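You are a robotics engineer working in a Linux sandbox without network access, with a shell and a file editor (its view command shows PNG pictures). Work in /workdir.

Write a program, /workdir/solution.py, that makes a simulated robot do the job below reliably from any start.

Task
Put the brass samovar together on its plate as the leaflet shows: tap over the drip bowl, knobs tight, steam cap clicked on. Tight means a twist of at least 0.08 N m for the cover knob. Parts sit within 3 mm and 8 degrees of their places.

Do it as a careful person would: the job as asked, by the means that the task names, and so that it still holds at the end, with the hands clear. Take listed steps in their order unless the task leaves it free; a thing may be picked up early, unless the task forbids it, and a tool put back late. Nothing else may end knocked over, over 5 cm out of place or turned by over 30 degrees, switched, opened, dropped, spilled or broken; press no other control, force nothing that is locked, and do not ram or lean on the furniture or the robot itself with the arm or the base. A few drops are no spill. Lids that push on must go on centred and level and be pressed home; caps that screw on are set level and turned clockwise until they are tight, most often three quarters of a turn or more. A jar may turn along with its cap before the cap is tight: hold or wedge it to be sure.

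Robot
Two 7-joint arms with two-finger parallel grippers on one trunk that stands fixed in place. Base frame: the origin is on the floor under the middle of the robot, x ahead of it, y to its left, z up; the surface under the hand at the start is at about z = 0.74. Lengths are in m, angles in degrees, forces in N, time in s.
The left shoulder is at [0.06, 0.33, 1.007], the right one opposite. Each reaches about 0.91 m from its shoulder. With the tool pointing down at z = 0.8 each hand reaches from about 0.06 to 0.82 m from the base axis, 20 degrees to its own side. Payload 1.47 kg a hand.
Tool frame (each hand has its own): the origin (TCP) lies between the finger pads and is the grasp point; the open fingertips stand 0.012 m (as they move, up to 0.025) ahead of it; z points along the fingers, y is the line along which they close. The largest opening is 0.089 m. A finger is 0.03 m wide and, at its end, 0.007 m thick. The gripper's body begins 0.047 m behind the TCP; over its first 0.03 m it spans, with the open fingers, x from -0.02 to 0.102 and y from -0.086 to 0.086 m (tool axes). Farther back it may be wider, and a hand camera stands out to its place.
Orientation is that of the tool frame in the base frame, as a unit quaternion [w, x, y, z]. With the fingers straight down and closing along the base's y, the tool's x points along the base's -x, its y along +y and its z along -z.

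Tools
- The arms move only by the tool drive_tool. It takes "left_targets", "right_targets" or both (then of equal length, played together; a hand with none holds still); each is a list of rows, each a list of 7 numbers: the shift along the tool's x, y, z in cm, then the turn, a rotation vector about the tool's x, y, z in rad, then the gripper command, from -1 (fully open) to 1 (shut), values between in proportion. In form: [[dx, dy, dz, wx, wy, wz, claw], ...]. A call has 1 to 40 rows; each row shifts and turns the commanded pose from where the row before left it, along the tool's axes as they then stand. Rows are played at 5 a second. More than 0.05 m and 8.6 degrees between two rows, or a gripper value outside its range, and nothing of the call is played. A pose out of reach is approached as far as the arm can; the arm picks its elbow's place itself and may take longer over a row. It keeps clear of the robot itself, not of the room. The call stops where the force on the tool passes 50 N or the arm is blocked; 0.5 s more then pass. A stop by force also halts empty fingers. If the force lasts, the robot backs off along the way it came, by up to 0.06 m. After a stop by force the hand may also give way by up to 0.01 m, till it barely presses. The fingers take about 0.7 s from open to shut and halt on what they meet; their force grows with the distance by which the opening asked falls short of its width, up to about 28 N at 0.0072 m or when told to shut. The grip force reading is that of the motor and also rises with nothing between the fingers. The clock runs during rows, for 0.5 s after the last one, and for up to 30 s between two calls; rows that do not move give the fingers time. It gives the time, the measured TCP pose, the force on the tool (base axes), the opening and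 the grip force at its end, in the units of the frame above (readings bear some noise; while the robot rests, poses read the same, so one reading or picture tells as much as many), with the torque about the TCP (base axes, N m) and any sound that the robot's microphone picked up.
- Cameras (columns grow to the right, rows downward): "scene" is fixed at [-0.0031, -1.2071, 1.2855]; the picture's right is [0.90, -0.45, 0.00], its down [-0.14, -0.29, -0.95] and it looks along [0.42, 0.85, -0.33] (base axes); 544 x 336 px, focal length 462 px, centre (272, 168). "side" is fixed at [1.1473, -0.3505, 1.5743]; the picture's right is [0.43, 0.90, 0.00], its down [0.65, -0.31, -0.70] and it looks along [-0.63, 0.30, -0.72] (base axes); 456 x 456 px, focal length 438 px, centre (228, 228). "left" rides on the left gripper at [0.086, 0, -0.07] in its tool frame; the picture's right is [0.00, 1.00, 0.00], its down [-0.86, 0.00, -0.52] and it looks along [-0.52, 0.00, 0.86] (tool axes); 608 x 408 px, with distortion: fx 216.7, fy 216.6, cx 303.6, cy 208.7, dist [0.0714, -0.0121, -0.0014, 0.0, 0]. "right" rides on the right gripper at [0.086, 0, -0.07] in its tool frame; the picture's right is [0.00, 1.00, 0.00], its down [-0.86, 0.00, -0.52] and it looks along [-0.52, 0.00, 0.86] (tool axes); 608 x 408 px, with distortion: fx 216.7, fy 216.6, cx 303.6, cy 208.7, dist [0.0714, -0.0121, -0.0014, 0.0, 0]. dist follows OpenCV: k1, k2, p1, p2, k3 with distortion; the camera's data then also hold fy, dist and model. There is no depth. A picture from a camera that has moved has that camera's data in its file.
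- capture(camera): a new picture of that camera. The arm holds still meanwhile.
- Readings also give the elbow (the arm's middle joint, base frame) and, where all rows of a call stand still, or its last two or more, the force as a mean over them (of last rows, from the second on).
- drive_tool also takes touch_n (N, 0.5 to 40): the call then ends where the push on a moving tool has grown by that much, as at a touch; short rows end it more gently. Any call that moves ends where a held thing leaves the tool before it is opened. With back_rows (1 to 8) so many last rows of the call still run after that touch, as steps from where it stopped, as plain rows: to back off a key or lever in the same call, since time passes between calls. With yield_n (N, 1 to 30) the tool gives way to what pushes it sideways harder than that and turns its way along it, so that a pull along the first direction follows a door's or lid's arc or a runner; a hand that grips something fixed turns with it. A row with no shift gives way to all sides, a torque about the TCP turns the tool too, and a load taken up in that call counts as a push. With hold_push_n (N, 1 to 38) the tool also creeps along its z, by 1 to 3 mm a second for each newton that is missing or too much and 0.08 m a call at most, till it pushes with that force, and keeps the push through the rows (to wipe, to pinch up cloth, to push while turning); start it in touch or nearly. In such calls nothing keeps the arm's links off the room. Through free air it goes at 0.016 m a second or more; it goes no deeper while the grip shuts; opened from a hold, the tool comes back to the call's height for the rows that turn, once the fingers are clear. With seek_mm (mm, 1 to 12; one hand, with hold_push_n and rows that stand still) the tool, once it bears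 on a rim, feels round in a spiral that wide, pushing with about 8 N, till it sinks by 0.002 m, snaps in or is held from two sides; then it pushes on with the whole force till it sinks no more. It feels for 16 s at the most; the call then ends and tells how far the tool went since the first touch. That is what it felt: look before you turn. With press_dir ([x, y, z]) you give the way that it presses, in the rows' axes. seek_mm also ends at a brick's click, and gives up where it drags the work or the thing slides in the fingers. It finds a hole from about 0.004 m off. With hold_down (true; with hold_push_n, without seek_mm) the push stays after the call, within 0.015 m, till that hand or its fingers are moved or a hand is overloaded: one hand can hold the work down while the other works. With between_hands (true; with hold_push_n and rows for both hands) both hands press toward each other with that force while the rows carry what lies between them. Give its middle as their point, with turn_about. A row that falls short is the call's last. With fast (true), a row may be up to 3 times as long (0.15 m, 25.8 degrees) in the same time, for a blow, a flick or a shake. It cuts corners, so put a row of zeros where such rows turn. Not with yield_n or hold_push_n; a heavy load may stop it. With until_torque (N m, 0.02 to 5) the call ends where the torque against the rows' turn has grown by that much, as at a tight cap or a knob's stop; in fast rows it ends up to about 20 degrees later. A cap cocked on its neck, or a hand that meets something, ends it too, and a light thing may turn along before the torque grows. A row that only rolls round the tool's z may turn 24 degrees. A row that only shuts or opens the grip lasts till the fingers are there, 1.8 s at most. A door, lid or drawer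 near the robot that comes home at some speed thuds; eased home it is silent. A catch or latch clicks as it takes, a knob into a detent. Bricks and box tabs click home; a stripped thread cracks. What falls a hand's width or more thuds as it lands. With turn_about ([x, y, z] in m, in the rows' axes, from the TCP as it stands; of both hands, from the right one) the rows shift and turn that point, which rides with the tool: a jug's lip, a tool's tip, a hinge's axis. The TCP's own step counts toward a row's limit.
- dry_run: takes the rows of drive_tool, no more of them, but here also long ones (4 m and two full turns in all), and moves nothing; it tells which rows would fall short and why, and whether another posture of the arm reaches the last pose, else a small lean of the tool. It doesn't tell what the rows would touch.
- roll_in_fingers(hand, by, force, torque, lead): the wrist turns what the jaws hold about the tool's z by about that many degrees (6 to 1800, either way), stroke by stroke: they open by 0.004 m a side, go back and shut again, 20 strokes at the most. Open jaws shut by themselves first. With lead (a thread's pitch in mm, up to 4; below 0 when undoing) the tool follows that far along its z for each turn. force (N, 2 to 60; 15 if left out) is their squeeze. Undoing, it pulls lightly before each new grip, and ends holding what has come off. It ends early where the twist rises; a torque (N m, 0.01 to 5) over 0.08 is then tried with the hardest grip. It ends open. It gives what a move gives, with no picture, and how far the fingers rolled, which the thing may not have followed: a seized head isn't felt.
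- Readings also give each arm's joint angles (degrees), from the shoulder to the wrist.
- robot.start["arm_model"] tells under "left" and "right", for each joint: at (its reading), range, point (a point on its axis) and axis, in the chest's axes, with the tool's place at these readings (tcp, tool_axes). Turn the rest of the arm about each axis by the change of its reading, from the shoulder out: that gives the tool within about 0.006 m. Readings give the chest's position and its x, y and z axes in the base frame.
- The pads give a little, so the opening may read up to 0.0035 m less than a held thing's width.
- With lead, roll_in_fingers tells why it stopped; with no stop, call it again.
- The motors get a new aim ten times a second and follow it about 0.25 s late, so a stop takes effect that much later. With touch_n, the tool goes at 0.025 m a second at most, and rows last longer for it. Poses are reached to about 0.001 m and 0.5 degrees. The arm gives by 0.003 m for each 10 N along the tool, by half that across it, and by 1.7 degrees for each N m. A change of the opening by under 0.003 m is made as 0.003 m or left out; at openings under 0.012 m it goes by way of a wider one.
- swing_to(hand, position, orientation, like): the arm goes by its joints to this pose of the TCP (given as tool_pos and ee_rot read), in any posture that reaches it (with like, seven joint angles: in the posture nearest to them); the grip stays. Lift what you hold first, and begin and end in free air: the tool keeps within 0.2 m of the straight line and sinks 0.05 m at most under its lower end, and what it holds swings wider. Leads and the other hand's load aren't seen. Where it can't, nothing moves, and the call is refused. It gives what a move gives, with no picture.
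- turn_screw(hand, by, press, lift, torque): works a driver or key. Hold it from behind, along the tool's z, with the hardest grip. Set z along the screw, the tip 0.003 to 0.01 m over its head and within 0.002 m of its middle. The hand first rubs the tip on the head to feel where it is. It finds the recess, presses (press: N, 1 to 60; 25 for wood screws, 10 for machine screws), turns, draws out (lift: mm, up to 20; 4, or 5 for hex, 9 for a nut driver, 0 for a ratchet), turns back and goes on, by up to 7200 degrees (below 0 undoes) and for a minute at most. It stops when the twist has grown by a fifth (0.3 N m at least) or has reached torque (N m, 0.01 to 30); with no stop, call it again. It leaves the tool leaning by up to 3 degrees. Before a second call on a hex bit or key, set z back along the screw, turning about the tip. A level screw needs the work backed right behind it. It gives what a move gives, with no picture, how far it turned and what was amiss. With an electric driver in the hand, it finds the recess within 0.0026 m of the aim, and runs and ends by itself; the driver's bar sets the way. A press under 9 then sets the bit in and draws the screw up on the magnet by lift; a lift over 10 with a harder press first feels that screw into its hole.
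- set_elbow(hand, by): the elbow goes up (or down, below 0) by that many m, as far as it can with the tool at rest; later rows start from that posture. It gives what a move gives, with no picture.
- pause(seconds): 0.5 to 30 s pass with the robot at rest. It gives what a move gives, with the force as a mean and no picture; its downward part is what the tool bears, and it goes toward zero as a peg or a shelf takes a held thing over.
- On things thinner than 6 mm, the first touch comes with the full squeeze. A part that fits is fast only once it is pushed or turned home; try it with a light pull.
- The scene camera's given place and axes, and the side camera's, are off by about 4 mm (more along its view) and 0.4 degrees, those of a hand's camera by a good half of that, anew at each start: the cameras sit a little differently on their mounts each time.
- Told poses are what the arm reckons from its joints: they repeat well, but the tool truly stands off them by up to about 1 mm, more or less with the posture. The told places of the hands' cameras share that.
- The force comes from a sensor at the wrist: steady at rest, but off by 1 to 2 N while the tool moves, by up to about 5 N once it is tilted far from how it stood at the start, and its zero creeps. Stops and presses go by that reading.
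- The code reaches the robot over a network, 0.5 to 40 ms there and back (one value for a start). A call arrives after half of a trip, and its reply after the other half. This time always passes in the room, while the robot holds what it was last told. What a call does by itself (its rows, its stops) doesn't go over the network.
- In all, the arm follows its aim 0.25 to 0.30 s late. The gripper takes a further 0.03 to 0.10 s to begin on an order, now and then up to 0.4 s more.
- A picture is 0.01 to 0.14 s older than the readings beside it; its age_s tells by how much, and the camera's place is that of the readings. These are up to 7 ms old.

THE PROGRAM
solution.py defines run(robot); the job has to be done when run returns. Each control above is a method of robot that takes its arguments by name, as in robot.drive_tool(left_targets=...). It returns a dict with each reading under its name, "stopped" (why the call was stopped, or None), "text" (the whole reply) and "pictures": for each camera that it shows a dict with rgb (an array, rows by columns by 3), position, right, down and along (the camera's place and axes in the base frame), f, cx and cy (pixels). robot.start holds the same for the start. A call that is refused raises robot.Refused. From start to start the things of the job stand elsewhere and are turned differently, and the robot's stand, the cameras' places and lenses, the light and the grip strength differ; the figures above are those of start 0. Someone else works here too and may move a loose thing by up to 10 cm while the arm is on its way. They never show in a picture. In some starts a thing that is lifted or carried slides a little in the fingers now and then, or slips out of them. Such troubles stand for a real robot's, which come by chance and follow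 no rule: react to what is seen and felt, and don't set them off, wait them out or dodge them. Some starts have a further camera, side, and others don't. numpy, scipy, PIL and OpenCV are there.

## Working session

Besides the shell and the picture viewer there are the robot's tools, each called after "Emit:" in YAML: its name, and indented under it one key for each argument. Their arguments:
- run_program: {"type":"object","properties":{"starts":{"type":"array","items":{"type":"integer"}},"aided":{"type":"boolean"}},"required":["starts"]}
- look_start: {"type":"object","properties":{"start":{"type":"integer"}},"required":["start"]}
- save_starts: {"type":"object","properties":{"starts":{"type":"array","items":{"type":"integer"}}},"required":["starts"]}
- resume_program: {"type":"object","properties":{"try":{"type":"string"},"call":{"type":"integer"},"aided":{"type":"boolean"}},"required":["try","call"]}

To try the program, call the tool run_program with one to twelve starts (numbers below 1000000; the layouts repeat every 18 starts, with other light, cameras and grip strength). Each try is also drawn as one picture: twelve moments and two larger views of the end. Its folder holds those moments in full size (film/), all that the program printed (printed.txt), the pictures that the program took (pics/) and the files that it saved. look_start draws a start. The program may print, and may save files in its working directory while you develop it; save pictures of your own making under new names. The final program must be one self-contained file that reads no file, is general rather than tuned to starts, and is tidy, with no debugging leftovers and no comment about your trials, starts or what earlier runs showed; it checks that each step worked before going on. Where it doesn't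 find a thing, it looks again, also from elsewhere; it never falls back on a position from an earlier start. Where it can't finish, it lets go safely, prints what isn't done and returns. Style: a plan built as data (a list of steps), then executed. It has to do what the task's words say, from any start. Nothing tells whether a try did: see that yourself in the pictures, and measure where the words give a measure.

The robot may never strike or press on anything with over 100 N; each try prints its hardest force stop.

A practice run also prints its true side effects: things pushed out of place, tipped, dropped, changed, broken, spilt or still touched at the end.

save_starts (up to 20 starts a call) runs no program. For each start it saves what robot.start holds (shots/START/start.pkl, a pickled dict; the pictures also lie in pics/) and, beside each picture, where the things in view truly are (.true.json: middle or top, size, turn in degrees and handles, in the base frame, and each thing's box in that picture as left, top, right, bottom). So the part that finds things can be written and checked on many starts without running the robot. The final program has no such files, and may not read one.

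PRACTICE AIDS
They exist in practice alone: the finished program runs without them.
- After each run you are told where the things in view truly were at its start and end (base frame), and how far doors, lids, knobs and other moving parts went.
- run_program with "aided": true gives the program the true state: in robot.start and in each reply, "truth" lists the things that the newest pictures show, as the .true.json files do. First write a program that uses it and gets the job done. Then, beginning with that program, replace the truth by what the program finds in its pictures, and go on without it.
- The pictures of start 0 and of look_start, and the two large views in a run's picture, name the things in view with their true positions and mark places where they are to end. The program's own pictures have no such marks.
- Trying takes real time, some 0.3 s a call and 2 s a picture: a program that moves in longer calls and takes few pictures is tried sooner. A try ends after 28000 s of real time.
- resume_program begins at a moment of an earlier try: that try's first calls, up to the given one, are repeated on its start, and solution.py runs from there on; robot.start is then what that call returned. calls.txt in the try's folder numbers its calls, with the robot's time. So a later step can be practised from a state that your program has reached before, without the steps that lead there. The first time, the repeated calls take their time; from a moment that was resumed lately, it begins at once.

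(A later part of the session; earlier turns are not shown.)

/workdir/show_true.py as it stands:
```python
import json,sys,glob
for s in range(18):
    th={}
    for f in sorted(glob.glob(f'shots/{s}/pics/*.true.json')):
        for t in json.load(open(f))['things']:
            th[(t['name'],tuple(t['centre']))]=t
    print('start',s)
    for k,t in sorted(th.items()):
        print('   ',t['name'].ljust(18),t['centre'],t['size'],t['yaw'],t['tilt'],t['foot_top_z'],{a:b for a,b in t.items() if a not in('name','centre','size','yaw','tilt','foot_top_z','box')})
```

```bash
cd /workdir; python3 show_true.py | tail -n +151 | cut -c1-120
```

```text
    steam cap          [0.463, -0.24, 0.76] [0.017, 0.017, 0.021] -2.0 90 [0.752, 0.769] {}
    tank cover         [0.495, -0.155, 0.763] [0.122, 0.122, 0.023] -90.0 0 [0.752, 0.775] {}
    tap lever          [0.636, 0.436, 0.777] [0.03, 0.016, 0.05] 100.0 0 [0.752, 0.802] {}
start 9
    chimney crown      [0.417, 0.072, 0.77] [0.06, 0.06, 0.036] 165.0 0 [0.752, 0.788] {}
    cover knob         [0.468, -0.326, 0.75] [0.021, 0.021, 0.03] 89.0 90 [0.74, 0.761] {}
    cover knob         [0.482, -0.277, 0.762] [0.021, 0.021, 0.03] 54.0 90 [0.75, 0.775] {}
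    drip bowl          [0.423, 0.375, 0.769] [0.072, 0.072, 0.034] -165.0 0 [0.752, 0.786] {}
    fire tube          [0.659, 0.482, 0.822] [0.04, 0.04, 0.14] -37.0 0 [0.752, 0.892] {}
    keyhole plate      [0.583, 0.13, 0.757] [0.164, 0.235, 0.01] -90.0 0 [0.752, 0.762] {}
    little teapot      [0.718, -0.195, 0.786] [0.135, 0.084, 0.068] -90.0 0 [0.752, 0.82] {}
    little teapot top  [0.71, -0.01, 0.767] [0.048, 0.048, 0.031] -90.0 0 [0.752, 0.783] {}
    samovar foot       [0.555, 0.288, 0.777] [0.09, 0.09, 0.05] -84.0 0 [0.752, 0.802] {}
    samovar parts board [0.58, 0.13, 0.756] [0.88, 0.34, 0.032] -90.0 0 [0.74, 0.772] {}
    samovar tank       [0.814, 0.414, 0.802] [0.142, 0.176, 0.125] 120.0 0 [0.74, 0.865] {}
    side handle        [0.562, 0.42, 0.757] [0.03, 0.05, 0.034] -111.0 43 [0.734, 0.78] {}
    side handle        [0.586, -0.309, 0.755] [0.03, 0.05, 0.034] -151.0 58 [0.726, 0.785] {}
    steam cap          [0.672, -0.309, 0.76] [0.017, 0.017, 0.021] 2.0 90 [0.75, 0.77] {}
    tank cover         [0.495, -0.055, 0.763] [0.122, 0.122, 0.023] -90.0 0 [0.752, 0.775] {}
    tap lever          [0.535, 0.591, 0.765] [0.03, 0.016, 0.05] -85.0 0 [0.74, 0.79] {}
start 10
    chimney crown      [0.62, -0.17, 0.77] [0.06, 0.06, 0.036] -90.0 0 [0.752, 0.788] {}
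    cover knob         [0.502, -0.437, 0.763] [0.021, 0.021, 0.03] 74.0 90 [0.748, 0.777] {}
    cover knob         [0.66, -0.379, 0.763] [0.021, 0.021, 0.03] -47.0 90 [0.75, 0.776] {}
    drip bowl          [0.429, 0.244, 0.769] [0.072, 0.072, 0.034] -176.0 0 [0.752, 0.786] {}
    fire tube          [0.568, 0.417, 0.822] [0.04, 0.04, 0.14] 174.0 0 [0.752, 0.892] {}
    keyhole plate      [0.583, -0.02, 0.757] [0.164, 0.235, 0.01] -90.0 0 [0.752, 0.762] {}
    little teapot      [0.67, -0.274, 0.786] [0.135, 0.084, 0.068] 167.0 0 [0.752, 0.82] {}
    little teapot top  [0.71, -0.16, 0.767] [0.048, 0.048, 0.031] -90.0 0 [0.752, 0.783] {}
    samovar foot       [0.48, 0.14, 0.777] [0.09, 0.09, 0.05] -90.0 0 [0.752, 0.802] {}
    samovar parts board [0.58, -0.02, 0.756] [0.88, 0.34, 0.032] -90.0 0 [0.74, 0.772] {}
    samovar tank       [0.7, 0.235, 0.814] [0.142, 0.176, 0.125] -96.0 0 [0.752, 0.877] {}
    side handle        [0.586, -0.414, 0.768] [0.03, 0.05, 0.034] 127.0 6 [0.749, 0.786] {}
    side handle        [0.65, 0.386, 0.766] [0.03, 0.05, 0.034] 108.0 160 [0.744, 0.787] {}
    steam cap          [0.687, -0.418, 0.76] [0.017, 0.017, 0.021] 30.0 90 [0.75, 0.77] {}
    tank cover         [0.495, -0.205, 0.763] [0.122, 0.122, 0.023] -90.0 0 [0.752, 0.775] {}
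    tap lever          [0.513, 0.457, 0.765] [0.03, 0.016, 0.05] -21.0 0 [0.74, 0.79] {}
start 11
    chimney crown      [0.474, -0.16, 0.77] [0.06, 0.06, 0.036] -103.0 0 [0.752, 0.788] {}
    cover knob         [0.431, -0.371, 0.763] [0.021, 0.021, 0.03] -80.0 90 [0.751, 0.774] {}
    cover knob         [0.476, -0.368, 0.763] [0.021, 0.021, 0.03] 138.0 90 [0.748, 0.777] {}
    drip bowl          [0.337, 0.261, 0.769] [0.072, 0.072, 0.034] -109.0 0 [0.752, 0.786] {}
    fire tube          [0.54, 0.364, 0.822] [0.04, 0.04, 0.14] 24.0 0 [0.752, 0.892] {}
    keyhole plate      [0.489, -0.022, 0.757] [0.164, 0.235, 0.01] -90.0 0 [0.752, 0.762] {}
    little teapot      [0.533, -0.503, 0.774] [0.135, 0.084, 0.068] -14.0 0 [0.74, 0.808] {}
    little teapot top  [0.616, -0.162, 0.767] [0.048, 0.048, 0.031] -90.0 0 [0.752, 0.783] {}
    samovar foot       [0.386, 0.138, 0.777] [0.09, 0.09, 0.05] -90.0 0 [0.752, 0.802] {}
    samovar parts board [0.486, -0.022, 0.756] [0.88, 0.34, 0.032] -90.0 0 [0.74, 0.772] {}
    samovar tank       [0.693, 0.173, 0.802] [0.142, 0.176, 0.125] -13.0 0 [0.74, 0.865] {}
    side handle        [0.347, -0.403, 0.757] [0.03, 0.05, 0.034] -179.0 43 [0.734, 0.78] {}
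    side handle        [0.468, 0.42, 0.756] [0.03, 0.05, 0.034] 10.0 58 [0.726, 0.785] {}
    steam cap          [0.571, -0.41, 0.76] [0.017, 0.017, 0.021] -119.0 90 [0.75, 0.77] {}
    tank cover         [0.341, -0.201, 0.763] [0.122, 0.122, 0.023] 23.0 0 [0.752, 0.775] {}
    tap lever          [0.45, 0.339, 0.777] [0.03, 0.016, 0.05] 148.0 0 [0.752, 0.802] {}
start 12
    chimney crown      [0.3, -0.075, 0.767] [0.06, 0.06, 0.036] -98.0 29 [0.735, 0.8] {}
    cover knob         [0.537, -0.404, 0.763] [0.021, 0.021, 0.03] -8.0 90 [0.748, 0.777] {}
    cover knob         [0.586, -0.409, 0.763] [0.021, 0.021, 0.03] -178.0 90 [0.751, 0.774] {}
    drip bowl          [0.362, 0.284, 0.769] [0.072, 0.072, 0.034] 174.0 0 [0.752, 0.786] {}
    fire tube          [0.53, 0.375, 0.822] [0.04, 0.04, 0.14] 139.0 0 [0.752, 0.892] {}
    keyhole plate      [0.483, -0.02, 0.757] [0.164, 0.235, 0.01] -90.0 0 [0.752, 0.762] {}
    little teapot      [0.433, -0.497, 0.774] [0.135, 0.084, 0.068] 174.0 0 [0.74, 0.808] {}
    little teapot top  [0.61, -0.145, 0.767] [0.048, 0.048, 0.031] -179.0 0 [0.752, 0.783] {}
    samovar foot       [0.38, 0.14, 0.777] [0.09, 0.09, 0.05] -90.0 0 [0.752, 0.802] {}
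    samovar parts board [0.48, -0.02, 0.756] [0.88, 0.34, 0.032] -90.0 0 [0.74, 0.772] {}
    samovar tank       [0.649, 0.201, 0.804] [0.142, 0.176, 0.125] -61.0 1 [0.738, 0.869] {}
    side handle        [0.41, -0.368, 0.757] [0.03, 0.05, 0.034] -163.0 43 [0.734, 0.78] {}
    side handle        [0.487, 0.45, 0.745] [0.03, 0.05, 0.034] 64.0 43 [0.722, 0.768] {}
    steam cap          [0.462, -0.306, 0.76] [0.017, 0.017, 0.021] 108.0 90 [0.75, 0.77] {}
    tank cover         [0.395, -0.205, 0.763] [0.122, 0.122, 0.023] -90.0 0 [0.752, 0.775] {}
    tap lever          [0.429, 0.389, 0.777] [0.03, 0.016, 0.05] 160.0 0 [0.752, 0.802] {}
start 13
    chimney crown      [0.561, -0.227, 0.77] [0.06, 0.06, 0.036] -91.0 0 [0.752, 0.788] {}
    cover knob         [0.559, -0.438, 0.763] [0.021, 0.021, 0.03] 108.0 90 [0.748, 0.777] {}
    cover knob         [0.656, -0.489, 0.763] [0.021, 0.021, 0.03] -46.0 90 [0.749, 0.777] {}
    drip bowl          [0.562, 0.126, 0.769] [0.072, 0.072, 0.034] 66.0 0 [0.752, 0.786] {}
    fire tube          [0.485, 0.282, 0.822] [0.04, 0.04, 0.14] -94.0 0 [0.752, 0.892] {}
    keyhole plate      [0.526, -0.077, 0.757] [0.164, 0.235, 0.01] -91.0 0 [0.752, 0.762] {}
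    little teapot      [0.628, -0.323, 0.786] [0.135, 0.084, 0.068] -10.0 0 [0.752, 0.82] {}
    little teapot top  [0.707, -0.066, 0.762] [0.048, 0.048, 0.031] 170.0 28 [0.736, 0.789] {}
    samovar foot       [0.425, 0.085, 0.777] [0.09, 0.09, 0.05] -91.0 0 [0.752, 0.802] {}
    samovar parts board [0.523, -0.077, 0.756] [0.88, 0.34, 0.032] -91.0 0 [0.74, 0.772] {}
    samovar tank       [0.753, 0.082, 0.791] [0.142, 0.176, 0.125] 16.0 43 [0.676, 0.905] {}
    side handle        [0.467, -0.516, 0.752] [0.03, 0.05, 0.034] 55.0 20 [0.731, 0.773] {}
    side handle        [0.502, 0.365, 0.75] [0.03, 0.05, 0.034] 72.0 64 [0.729, 0.771] {}
    steam cap          [0.422, -0.457, 0.76] [0.017, 0.017, 0.021] 85.0 90 [0.75, 0.77] {}
    tank cover         [0.377, -0.249, 0.763] [0.122, 0.122, 0.023] -112.0 0 [0.752, 0.775] {}
    tap lever          [0.57, 0.357, 0.777] [0.03, 0.016, 0.05] -64.0 0 [0.752, 0.802] {}
start 14
    chimney crown      [0.52, -0.12, 0.77] [0.06, 0.06, 0.036] -90.0 0 [0.752, 0.788] {}
    cover knob         [0.43, -0.362, 0.763] [0.021, 0.021, 0.03] -96.0 90 [0.752, 0.774] {}
    cover knob         [0.474, -0.285, 0.763] [0.021, 0.021, 0.03] -54.0 90 [0.751, 0.774] {}
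    drip bowl          [0.37, 0.305, 0.769] [0.072, 0.072, 0.034] -90.0 0 [0.752, 0.786] {}
    fire tube          [0.533, 0.391, 0.822] [0.04, 0.04, 0.14] -100.0 0 [0.752, 0.892] {}
    keyhole plate      [0.483, 0.03, 0.757] [0.164, 0.235, 0.01] -90.0 0 [0.752, 0.762] {}
    little teapot      [0.58, -0.255, 0.786] [0.135, 0.084, 0.068] -80.0 0 [0.752, 0.82] {}
    little teapot top  [0.668, 0.1, 0.761] [0.048, 0.048, 0.031] 12.0 23 [0.736, 0.787] {}
    samovar foot       [0.38, 0.19, 0.777] [0.09, 0.09, 0.05] -90.0 0 [0.752, 0.802] {}
    samovar parts board [0.48, 0.03, 0.756] [0.88, 0.34, 0.032] -90.0 0 [0.74, 0.772] {}
    samovar tank       [0.537, 0.245, 0.814] [0.142, 0.176, 0.125] -90.0 0 [0.752, 0.877] {}
    side handle        [0.571, -0.387, 0.766] [0.03, 0.05, 0.034] -140.0 160 [0.744, 0.787] {}
    side handle        [0.571, 0.466, 0.75] [0.03, 0.05, 0.034] 88.0 64 [0.729, 0.771] {}
    steam cap          [0.463, -0.439, 0.748] [0.017, 0.017, 0.021] -55.0 90 [0.74, 0.757] {}
    tank cover         [0.395, -0.155, 0.763] [0.122, 0.122, 0.023] -90.0 0 [0.752, 0.775] {}
    tap lever          [0.439, 0.444, 0.777] [0.03, 0.016, 0.05] -32.0 0 [0.752, 0.802] {}
start 15
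    chimney crown      [0.604, -0.067, 0.77] [0.06, 0.06, 0.036] -90.0 0 [0.752, 0.788] {}
    cover knob         [0.565, -0.393, 0.751] [0.021, 0.021, 0.03] -79.0 90 [0.737, 0.765] {}
    cover knob         [0.57, -0.213, 0.763] [0.021, 0.021, 0.03] 105.0 90 [0.748, 0.777] {}
    drip bowl          [0.424, 0.353, 0.769] [0.072, 0.072, 0.034] 83.0 0 [0.752, 0.786] {}
    fire tube          [0.652, 0.413, 0.822] [0.04, 0.04, 0.14] -35.0 0 [0.752, 0.892] {}
    keyhole plate      [0.568, 0.083, 0.757] [0.164, 0.235, 0.01] -90.0 0 [0.752, 0.762] {}
    little teapot      [0.662, -0.276, 0.786] [0.135, 0.084, 0.068] -71.0 0 [0.752, 0.82] {}
    little teapot top  [0.722, -0.132, 0.767] [0.048, 0.048, 0.031] -74.0 0 [0.752, 0.783] {}
    samovar foot       [0.569, 0.261, 0.777] [0.09, 0.09, 0.05] -95.0 0 [0.752, 0.802] {}
    samovar parts board [0.564, 0.083, 0.756] [0.88, 0.34, 0.032] -90.0 0 [0.74, 0.772] {}
    samovar tank       [0.766, 0.275, 0.802] [0.142, 0.176, 0.125] 176.0 0 [0.74, 0.865] {}
    side handle        [0.512, -0.396, 0.745] [0.03, 0.05, 0.034] -10.0 43 [0.722, 0.768] {}
    side handle        [0.573, 0.523, 0.75] [0.03, 0.05, 0.034] 104.0 64 [0.729, 0.771] {}
    steam cap          [0.49, -0.282, 0.76] [0.017, 0.017, 0.021] 159.0 90 [0.75, 0.77] {}
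    tank cover         [0.429, -0.113, 0.763] [0.122, 0.122, 0.023] -111.0 0 [0.752, 0.775] {}
    tap lever          [0.512, 0.512, 0.777] [0.03, 0.016, 0.05] 82.0 0 [0.752, 0.802] {}
start 16
    chimney crown      [0.518, -0.227, 0.77] [0.06, 0.06, 0.036] -89.0 0 [0.752, 0.788] {}
    cover knob         [0.353, -0.488, 0.762] [0.021, 0.021, 0.03] 36.0 90 [0.752, 0.773] {}
    cover knob         [0.468, -0.431, 0.762] [0.021, 0.021, 0.03] 140.0 90 [0.752, 0.773] {}
    drip bowl          [0.473, 0.164, 0.769] [0.072, 0.072, 0.034] -111.0 0 [0.752, 0.786] {}
    fire tube          [0.383, 0.41, 0.81] [0.04, 0.04, 0.14] 168.0 0 [0.74, 0.88] {}
    keyhole plate      [0.478, -0.078, 0.757] [0.164, 0.235, 0.01] -89.0 0 [0.752, 0.762] {}
    little teapot      [0.593, -0.439, 0.786] [0.135, 0.084, 0.068] -90.0 0 [0.752, 0.82] {}
    little teapot top  [0.596, -0.245, 0.767] [0.048, 0.048, 0.031] -95.0 0 [0.752, 0.783] {}
    samovar foot       [0.335, 0.117, 0.777] [0.09, 0.09, 0.05] -20.0 0 [0.752, 0.802] {}
    samovar parts board [0.475, -0.078, 0.756] [0.88, 0.34, 0.032] -89.0 0 [0.74, 0.772] {}
    samovar tank       [0.694, 0.114, 0.802] [0.142, 0.176, 0.125] 175.0 0 [0.74, 0.865] {}
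    side handle        [0.466, -0.501, 0.757] [0.03, 0.05, 0.034] -79.0 43 [0.734, 0.78] {}
    side handle        [0.544, 0.355, 0.757] [0.03, 0.05, 0.034] -11.0 43 [0.734, 0.78] {}
    steam cap          [0.636, -0.342, 0.76] [0.017, 0.017, 0.021] -99.0 90 [0.752, 0.769] {}
    tank cover         [0.372, -0.264, 0.763] [0.122, 0.122, 0.023] 167.0 0 [0.752, 0.775] {}
    tap lever          [0.392, 0.317, 0.777] [0.03, 0.016, 0.05] 179.0 0 [0.752, 0.802] {}
start 17
    chimney crown      [0.67, -0.17, 0.77] [0.06, 0.06, 0.036] -90.0 0 [0.752, 0.788] {}
    cover knob         [0.518, -0.342, 0.762] [0.021, 0.021, 0.03] 160.0 90 [0.752, 0.773] {}
    cover knob         [0.545, -0.452, 0.762] [0.021, 0.021, 0.03] -104.0 90 [0.752, 0.773] {}
    drip bowl          [0.498, 0.292, 0.769] [0.072, 0.072, 0.034] -168.0 0 [0.752, 0.786] {}
    fire tube          [0.653, 0.284, 0.822] [0.04, 0.04, 0.14] -56.0 0 [0.752, 0.892] {}
    keyhole plate      [0.633, -0.02, 0.757] [0.164, 0.235, 0.01] -90.0 0 [0.752, 0.762] {}
    little teapot      [0.706, -0.273, 0.786] [0.135, 0.084, 0.068] -13.0 0 [0.752, 0.82] {}
    little teapot top  [0.844, 0.014, 0.755] [0.048, 0.048, 0.031] 155.0 0 [0.74, 0.771] {}
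    samovar foot       [0.53, 0.14, 0.777] [0.09, 0.09, 0.05] -90.0 0 [0.752, 0.802] {}
    samovar parts board [0.63, -0.02, 0.756] [0.88, 0.34, 0.032] -90.0 0 [0.74, 0.772] {}
    samovar tank       [0.858, 0.208, 0.802] [0.142, 0.176, 0.125] 64.0 0 [0.74, 0.865] {}
    side handle        [0.646, 0.501, 0.754] [0.03, 0.05, 0.034] -108.0 160 [0.732, 0.775] {}
    side handle        [0.664, -0.492, 0.754] [0.03, 0.05, 0.034] -172.0 160 [0.732, 0.775] {}
    steam cap          [0.65, -0.459, 0.76] [0.017, 0.017, 0.021] -143.0 90 [0.752, 0.769] {}
    tank cover         [0.512, -0.196, 0.763] [0.122, 0.122, 0.023] -92.0 0 [0.752, 0.775] {}
    tap lever          [0.573, 0.408, 0.777] [0.03, 0.016, 0.05] 77.0 0 [0.752, 0.802] {}
```

View /workdir/v/s0_scene.png

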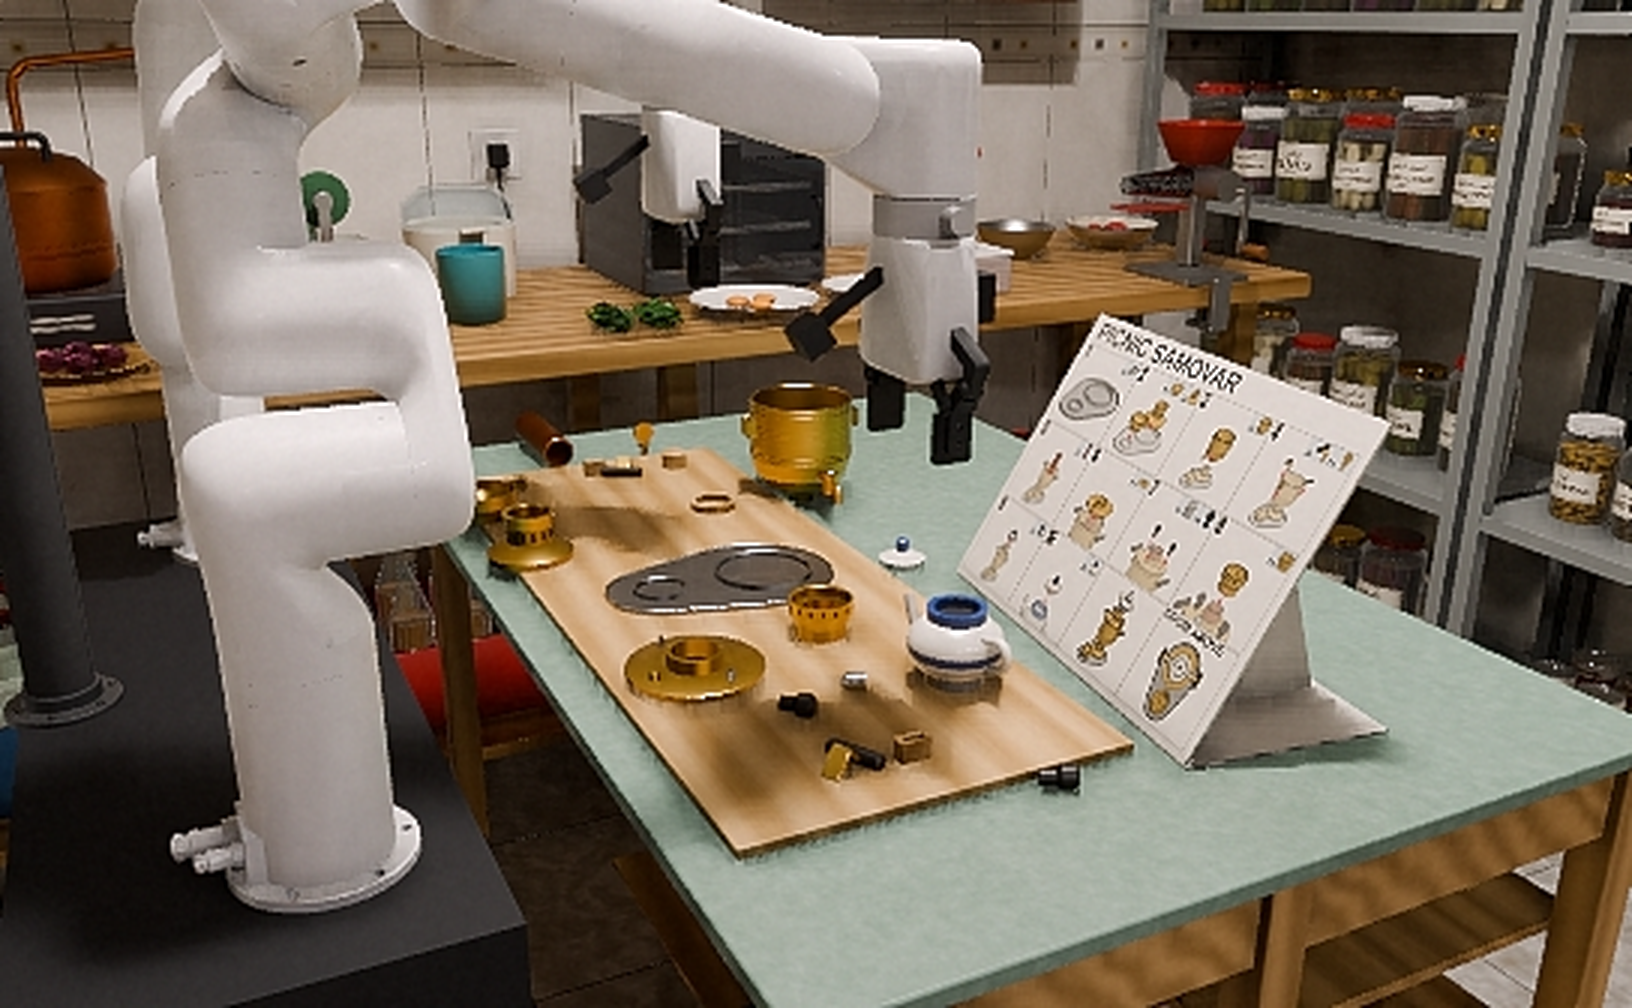

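View /workdir/v/s0_side.png

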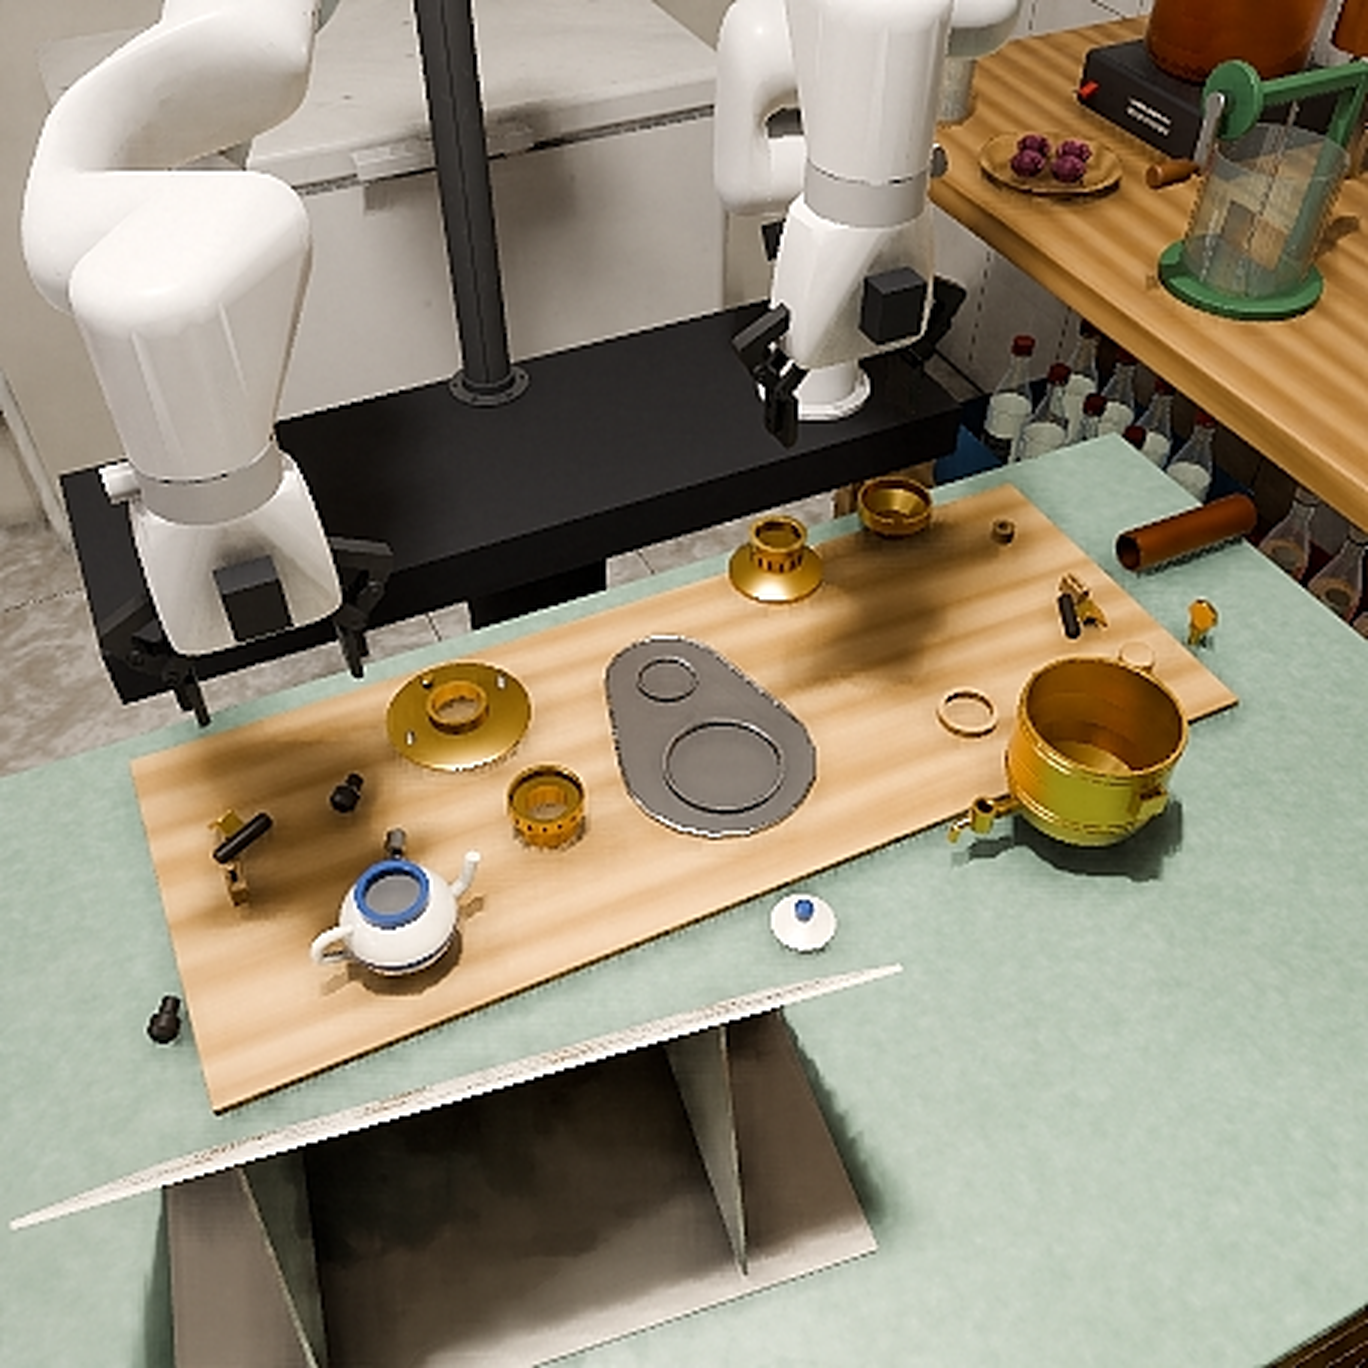

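View /workdir/v/s0_right.png

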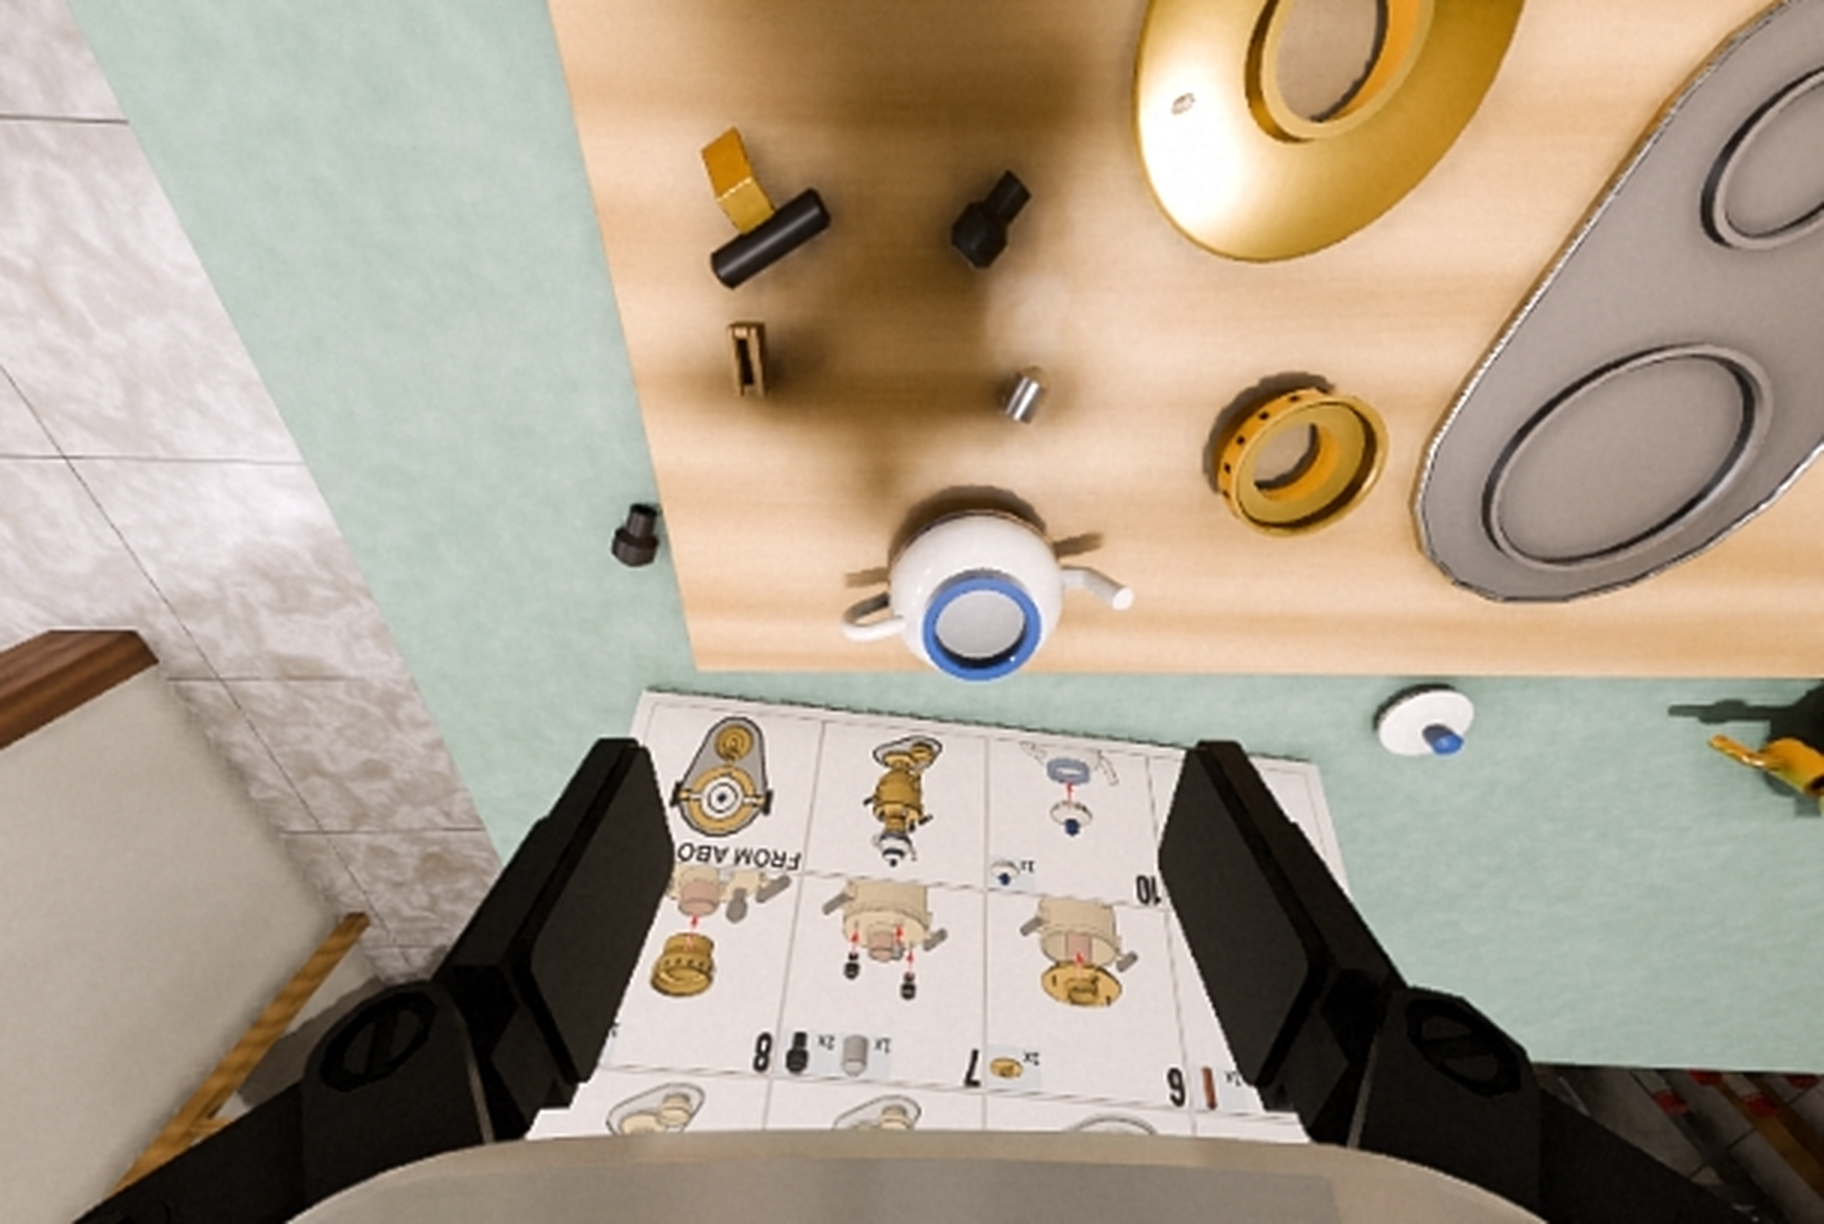

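Emit:
look_start:
  start: 2

```text
clock: 0.0
left_tool_pos: [0.3877, 0.0545, 1.0981]
left_ee_rot: [0.0, 0.0, 1.0, 0.0]
left_wrist_force: [0.0, 0.0, 0.0]
left_moment: [0.0, 0.0, 0.0]
left_finger_gap: 0.0888
left_grasp_force: 0.1
left_joint angles: [40.1, -9.6, 0.0, 105.7, 0.0, 83.8, -139.9]
left_elbow: [0.0621, 0.3281, 1.305]
right_tool_pos: [0.3995, -0.2354, 1.0987]
right_ee_rot: [0.002, 0.002, 1.0, 0.001]
right_wrist_force: [0.0, 0.0, 0.0]
right_moment: [0.0, 0.0, 0.0]
right_finger_gap: 0.0888
right_grasp_force: 0.1
right_joint angles: [77.7, -37.8, -42.5, 117.4, -24.6, 91.9, -139.0]
right_elbow: [0.0629, -0.483, 1.2619]
chest position: [0.0001, -0.0, 1.007]
chest axes: [[1.0, -0.0002, 0.0], [0.0002, 1.0, 0.0], [0.0, 0.0, 1.0]]
pictures: runs/002_start2/pics/000_scene.png, runs/002_start2/pics/000_right.png, runs/002_start2/pics/000_left.png, runs/002_start2/pics/000_side.png
```

```bash
mkdir -p /workdir/dev && cd /workdir/dev && cat > base0.py <<'E'
import numpy as np, time, pickle
from scipy.spatial.transform import Rotation as Rot

def q2R(q):
    return Rot.from_quat([q[1], q[2], q[3], q[0]]).as_matrix()
def R2q(R):
    x, y, z, w = Rot.from_matrix(R).as_quat()
    return [float(w), float(x), float(y), float(z)]
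def rot(axis, deg):
    a = np.array({'x': (1, 0, 0), 'y': (0, 1, 0), 'z': (0, 0, 1)}[axis] if isinstance(axis, str) else axis, float)
    return Rot.from_rotvec(a / np.linalg.norm(a) * np.radians(deg)).as_matrix()
DOWN = np.diag([-1., 1., -1.])

class Bot:
    def __init__(s, robot):
        s.r = robot; s.last = robot.start; s.claw = {'left': -1., 'right': -1.}
    def pose(s, h):
        return np.array(s.last[h + '_tool_pos']), q2R(s.last[h + '_ee_rot'])
    def rows(s, p0, R0, p1, R1, claw, step=0.03, turn=7.):
        rv = Rot.from_matrix(R0.T @ R1).as_rotvec()
        n = int(max(1, np.ceil(np.linalg.norm(p1 - p0) / step), np.ceil(np.degrees(np.linalg.norm(rv)) / turn)))
        out = []
        for i in range(n):
            Ri = R0 @ Rot.from_rotvec(rv * i / n).as_matrix()
            out.append([float(v) for v in (*(Ri.T @ (p1 - p0) / n * 100), *(rv / n), claw)])
        return out
    def drive(s, h, rows, **k):
        for i in range(0, len(rows), 40):
            s.last = s.r.drive_tool(**{h + '_targets': rows[i:i + 40]}, **k)
            if s.last['stopped']:
                print('stopped', s.last['stopped']); break
        return s.last
    def move(s, h, p, R=None, step=0.03, **k):
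        p0, R0 = s.pose(h)
        R = R0 if R is None else R
        return s.drive(h, s.rows(p0, R0, np.array(p, float), R, s.claw[h], step), **k)
    def grip(s, h, c, n=1):
        s.claw[h] = c
        return s.drive(h, [[0, 0, 0, 0, 0, 0, c]] * n)
    def swing(s, h, p, R, **k):
        s.last = s.r.swing_to(hand=h, position=[float(v) for v in p], orientation=R2q(R), **k)
        return s.last
    def cap(s, cam):
        r = s.r.capture(camera=cam)
        return r
E
cat > e1.py <<'E'
def run(robot):
    b = Bot(robot)
    print([m for m in dir(robot) if not m.startswith('__')])
    print(robot.start.keys())
    print(robot.start.get('truth'))
    yaw = -8
    Rz = rot('z', yaw)
    c = np.array([0.775, -0.298, 0.873])
    n = Rz @ np.array([-np.cos(np.radians(28)), 0, np.sin(np.radians(28))])
    u = Rz @ np.array([0, 1., 0]); up = Rz @ np.array([np.sin(np.radians(28)), 0, np.cos(np.radians(28))])
    R = Rz @ rot('y', -55) @ DOWN
    first = True
    for v in (0.14, 0.06):
        for w in ((-0.15, -0.05, 0.05, 0.15) if v > .1 else (0.15, 0.05, -0.05, -0.15)):
            p = c + n * 0.07 + u * w + up * v
            t = time.time()
            r = b.move('right', p, R)
            if first: print(r['text'], r.keys(), r['pictures'].keys())
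            print(p.round(3), r['right_tool_pos'], r['right_joint angles'], time.time() - t)
            r = b.cap('right')
            if first: print(r['text'], r.keys(), r['pictures'].keys())
            first = False
    R = Rz @ rot('y', -25) @ DOWN
    for w in (-0.15, -0.05, 0.05, 0.15):
        p = c + n * 0.06 + u * w + up * 0.0
        r = b.move('right', p, R)
        r = b.cap('right')
E
cat base0.py e1.py > ../solution.py
```

```text
(no output)
```

Emit:
run_program:
  starts: [0]
  aided: true

```text
start 0: the program ran to its end; ended at 23 s after 24 calls; force stops 0; side effects: none; picture: runs/003_start0/film.png
truly, at the start (base frame, m): keyhole plate middle [0.483, -0.02, 0.757], turned -90.0 degrees; samovar foot middle [0.333, 0.134, 0.777], turned -172.0 degrees; drip bowl middle [0.32, 0.271, 0.769], turned -13.0 degrees; samovar tank middle [0.684, 0.185, 0.802], turned -3.0 degrees; tap lever middle [0.569, 0.44, 0.765], turned -173.0 degrees; fire tube middle [0.458, 0.52, 0.76], turned 0.0 degrees; tank cover middle [0.385, -0.198, 0.763], turned -73.0 degrees; side handle middle [0.512, 0.356, 0.757], turned -117.0 degrees; side handle middle [0.426, -0.397, 0.757], turned 28.0 degrees; chimney crown middle [0.52, -0.17, 0.77], turned -90.0 degrees; little teapot middle [0.58, -0.305, 0.786], turned -80.0 degrees; little teapot top middle [0.686, -0.032, 0.755], turned -158.0 degrees; cover knob middle [0.431, -0.306, 0.762], turned 139.0 degrees; cover knob middle [0.566, -0.475, 0.75], turned -114.0 degrees; steam cap middle [0.493, -0.285, 0.76], turned 153.0 degrees; samovar leaflet middle [0.791, -0.3, 0.873], turned -98.0 degrees
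truly, at the end (base frame, m): keyhole plate middle [0.483, -0.02, 0.757], turned -90.0 degrees; samovar foot middle [0.333, 0.134, 0.777], turned -172.0 degrees; drip bowl middle [0.32, 0.271, 0.769], turned -13.0 degrees; samovar tank middle [0.684, 0.185, 0.802], turned -3.0 degrees; tap lever middle [0.569, 0.44, 0.765], turned -173.0 degrees; fire tube middle [0.458, 0.52, 0.76], turned 0.0 degrees; tank cover middle [0.385, -0.198, 0.763], turned -73.0 degrees; side handle middle [0.512, 0.356, 0.757], turned -117.0 degrees; side handle middle [0.426, -0.397, 0.757], turned 28.0 degrees; chimney crown middle [0.52, -0.17, 0.77], turned -90.0 degrees; little teapot middle [0.58, -0.305, 0.786], turned -80.0 degrees; little teapot top middle [0.686, -0.032, 0.755], turned -158.0 degrees; cover knob middle [0.431, -0.306, 0.762], turned 139.0 degrees; cover knob middle [0.566, -0.475, 0.75], turned -114.0 degrees; steam cap middle [0.493, -0.285, 0.76], turned 153.0 degrees; samovar leaflet middle [0.791, -0.3, 0.873], turned -98.0 degrees
-0.285, 0.76], 'size': [0.017, 0.017, 0.021], 'yaw': 153.0, 'tilt': 90, 'foot_top_z': [0.752, 0.769]}, {'name': 'samovar leaflet', 'centre': [0.791, -0.3, 0.873], 'size': [0.42, 0.193, 0.265], 'yaw': -98.0, 'tilt': 0, 'foot_top_z': [0.74, 1.005]}]
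clock: 2.4
left_tool_pos: [0.4939, 0.0827, 1.0533]
left_ee_rot: [0.0, 0.001, 1.0, 0.0]
left_wrist_force: [0.0, 0.5, -0.3]
left_moment: [-0.07, -0.02, 0.0]
left_finger_gap: 0.0889
left_grasp_force: 0.0
left_joint angles: [13.6, 4.0, 16.8, 98.2, -1.2, 77.9, -149.5]
left_elbow: [0.1249, 0.2988, 1.2962]
right_tool_pos: [0.7577, -0.4464, 1.0293]
right_ee_rot: [0.459, 0.061, 0.886, -0.03]
right_wrist_force: [-1.8, -0.2, 0.4]
right_moment: [-0.02, -0.15, 0.06]
right_finger_gap: 0.0889
right_grasp_force: 0.0
right_joint angles: [-141.5, -30.8, 127.8, 100.4, 83.2, 15.0, 116.3]
right_elbow: [0.225, -0.2521, 1.2422]
right joints allow a turn about the tool's z of: [60.0, -310.0]
chest position: [0.0, -0.0001, 1.0069]
chest axes: [[1.0, 0.0, 0.0], [0.0, 1.0, -0.0001], [0.0, 0.0001, 1.0]] dict_keys(['stopped', 'text', 'clock', 'left_tool_pos', 'left_ee_rot', 'left_wrist_force', 'left_moment', 'left_finger_gap', 'left_grasp_force', 'left_joint angles', 'left_elbow', 'right_tool_pos', 'right_ee_rot', 'right_wrist_force', 'right_moment', 'right_finger_gap', 'right_grasp_force', 'right_joint angles', 'right_elbow', "right joints allow a turn about the tool's z of", 'chest position', 'chest axes', 'truth', 'pictures']) dict_keys([])
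[ 0.758 -0.447  1.029] [0.7577, -0.4464, 1.0293] [-141.5, -30.8, 127.8, 100.4, 83.2, 15.0, 116.3] 2.2260067462921143
taken dict_keys(['stopped', 'text', 'taken', 'truth', 'pictures']) dict_keys(['right'])
[ 0.772 -0.348  1.029] [0.7724, -0.3501, 1.0291] [-130.6, -35.0, 125.5, 100.0, 73.1, 9.2, 134.5] 2.0422627925872803
[ 0.786 -0.249  1.029] [0.7855, -0.2481, 1.0302] [-118.7, -45.7, 116.2, 95.8, 66.2, 13.2, 155.2] 1.5947120189666748
[ 0.8   -0.15   1.029] [0.7989, -0.1501, 1.0293] [-113.1, -58.8, 108.0, 86.2, 61.8, 21.6, 174.2] 1.6768100261688232
[ 0.763 -0.145  0.959] [0.7633, -0.1444, 0.959] [-108.5, -58.1, 114.6, 96.3, 69.7, 11.4, 166.5] 1.7427089214324951
[ 0.749 -0.244  0.959] [0.7481, -0.2429, 0.9576] [-119.3, -43.1, 127.4, 102.5, 85.8, 0.7, 134.5] 2.0812735557556152
[ 0.735 -0.343  0.959] [0.7343, -0.3431, 0.9596] [-126.3, -37.2, 125.2, 105.4, 107.0, 7.5, 104.3] 2.162846326828003
[ 0.721 -0.442  0.959] [0.7211, -0.4418, 0.9588] [-133.9, -35.4, 121.1, 108.2, 113.8, 17.7, 90.9] 1.5375752449035645
```

```bash
cd /workdir; ls -R runs/003_start0 | head -70; head -c 1500 runs/003_start0/printed.txt; cat runs/003_start0/calls.txt | head -8 | cut -c1-300
```

```text
runs/003_start0:
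calls.txt
film
film.png
pics
printed.txt
solution.py

runs/003_start0/film:
00_0s.png
01_0s.png
02_6s.png
03_6s.png
04_12s.png
05_12s.png
06_17s.png
07_17s.png
08_22s.png
09_22s.png
10_23s.png
11_23s.png

runs/003_start0/pics:
000_left.json
000_left.png
000_right.json
000_right.png
000_scene.json
000_scene.png
000_side.json
000_side.png
002_right.json
002_right.png
004_right.json
004_right.png
007_right.json
007_right.png
009_right.json
009_right.png
011_right.json
011_right.png
014_right.json
014_right.png
016_right.json
016_right.png
018_right.json
018_right.png
021_right.json
021_right.png
023_right.json
023_right.png
025_right.json
025_right.png
028_right.json
028_right.png
['Refused', '_answer', '_n', 'start']
dict_keys(['stopped', 'text', 'clock', 'left_tool_pos', 'left_ee_rot', 'left_wrist_force', 'left_moment', 'left_finger_gap', 'left_grasp_force', 'left_joint angles', 'left_elbow', 'right_tool_pos', 'right_ee_rot', 'right_wrist_force', 'right_moment', 'right_finger_gap', 'right_grasp_force', 'right_joint angles', 'right_elbow', 'chest position', 'chest axes', 'truth', 'pictures', 'arm_model'])
[{'name': 'keyhole plate', 'centre': [0.483, -0.02, 0.757], 'size': [0.164, 0.235, 0.01], 'yaw': -90.0, 'tilt': 0, 'foot_top_z': [0.752, 0.762]}, {'name': 'samovar foot', 'centre': [0.333, 0.134, 0.777], 'size': [0.09, 0.09, 0.05], 'yaw': -172.0, 'tilt': 0, 'foot_top_z': [0.752, 0.802]}, {'name': 'drip bowl', 'centre': [0.32, 0.271, 0.769], 'size': [0.072, 0.072, 0.034], 'yaw': -13.0, 'tilt': 0, 'foot_top_z': [0.752, 0.786]}, {'name': 'samovar tank', 'centre': [0.684, 0.185, 0.802], 'size': [0.142, 0.176, 0.125], 'yaw': -3.0, 'tilt': 0, 'foot_top_z': [0.74, 0.865]}, {'name': 'tap lever', 'centre': [0.569, 0.44, 0.765], 'size': [0.03, 0.016, 0.05], 'yaw': -173.0, 'tilt': 0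, 'foot_top_z': [0.74, 0.79]}, {'name': 'fire tube', 'centre': [0.458, 0.52, 0.76], 'size': [0.04, 0.04, 0.14], 'yaw': 0.0, 'tilt': 90, 'foot_top_z': [0.734, 0.786]}, {'name': 'tank cover', 'centre': [0.385, -0.198, 0.763], 'size': [0.122, 0.122, 0.023], 'yaw': -73.0, 'tilt': 0, 'foot_top_z': [0.752, 0.775]}, {'name': 'side handle', 'centre': [0.512, 0.356, 0.757], 'size': [0.03, 0.01 2.4 s drive_tool
2 2.4 s capture
3 4.6 s drive_tool
4 4.6 s capture
5 6.2 s drive_tool
6 6.2 s capture
7 7.7 s drive_tool
8 7.8 s capture
```

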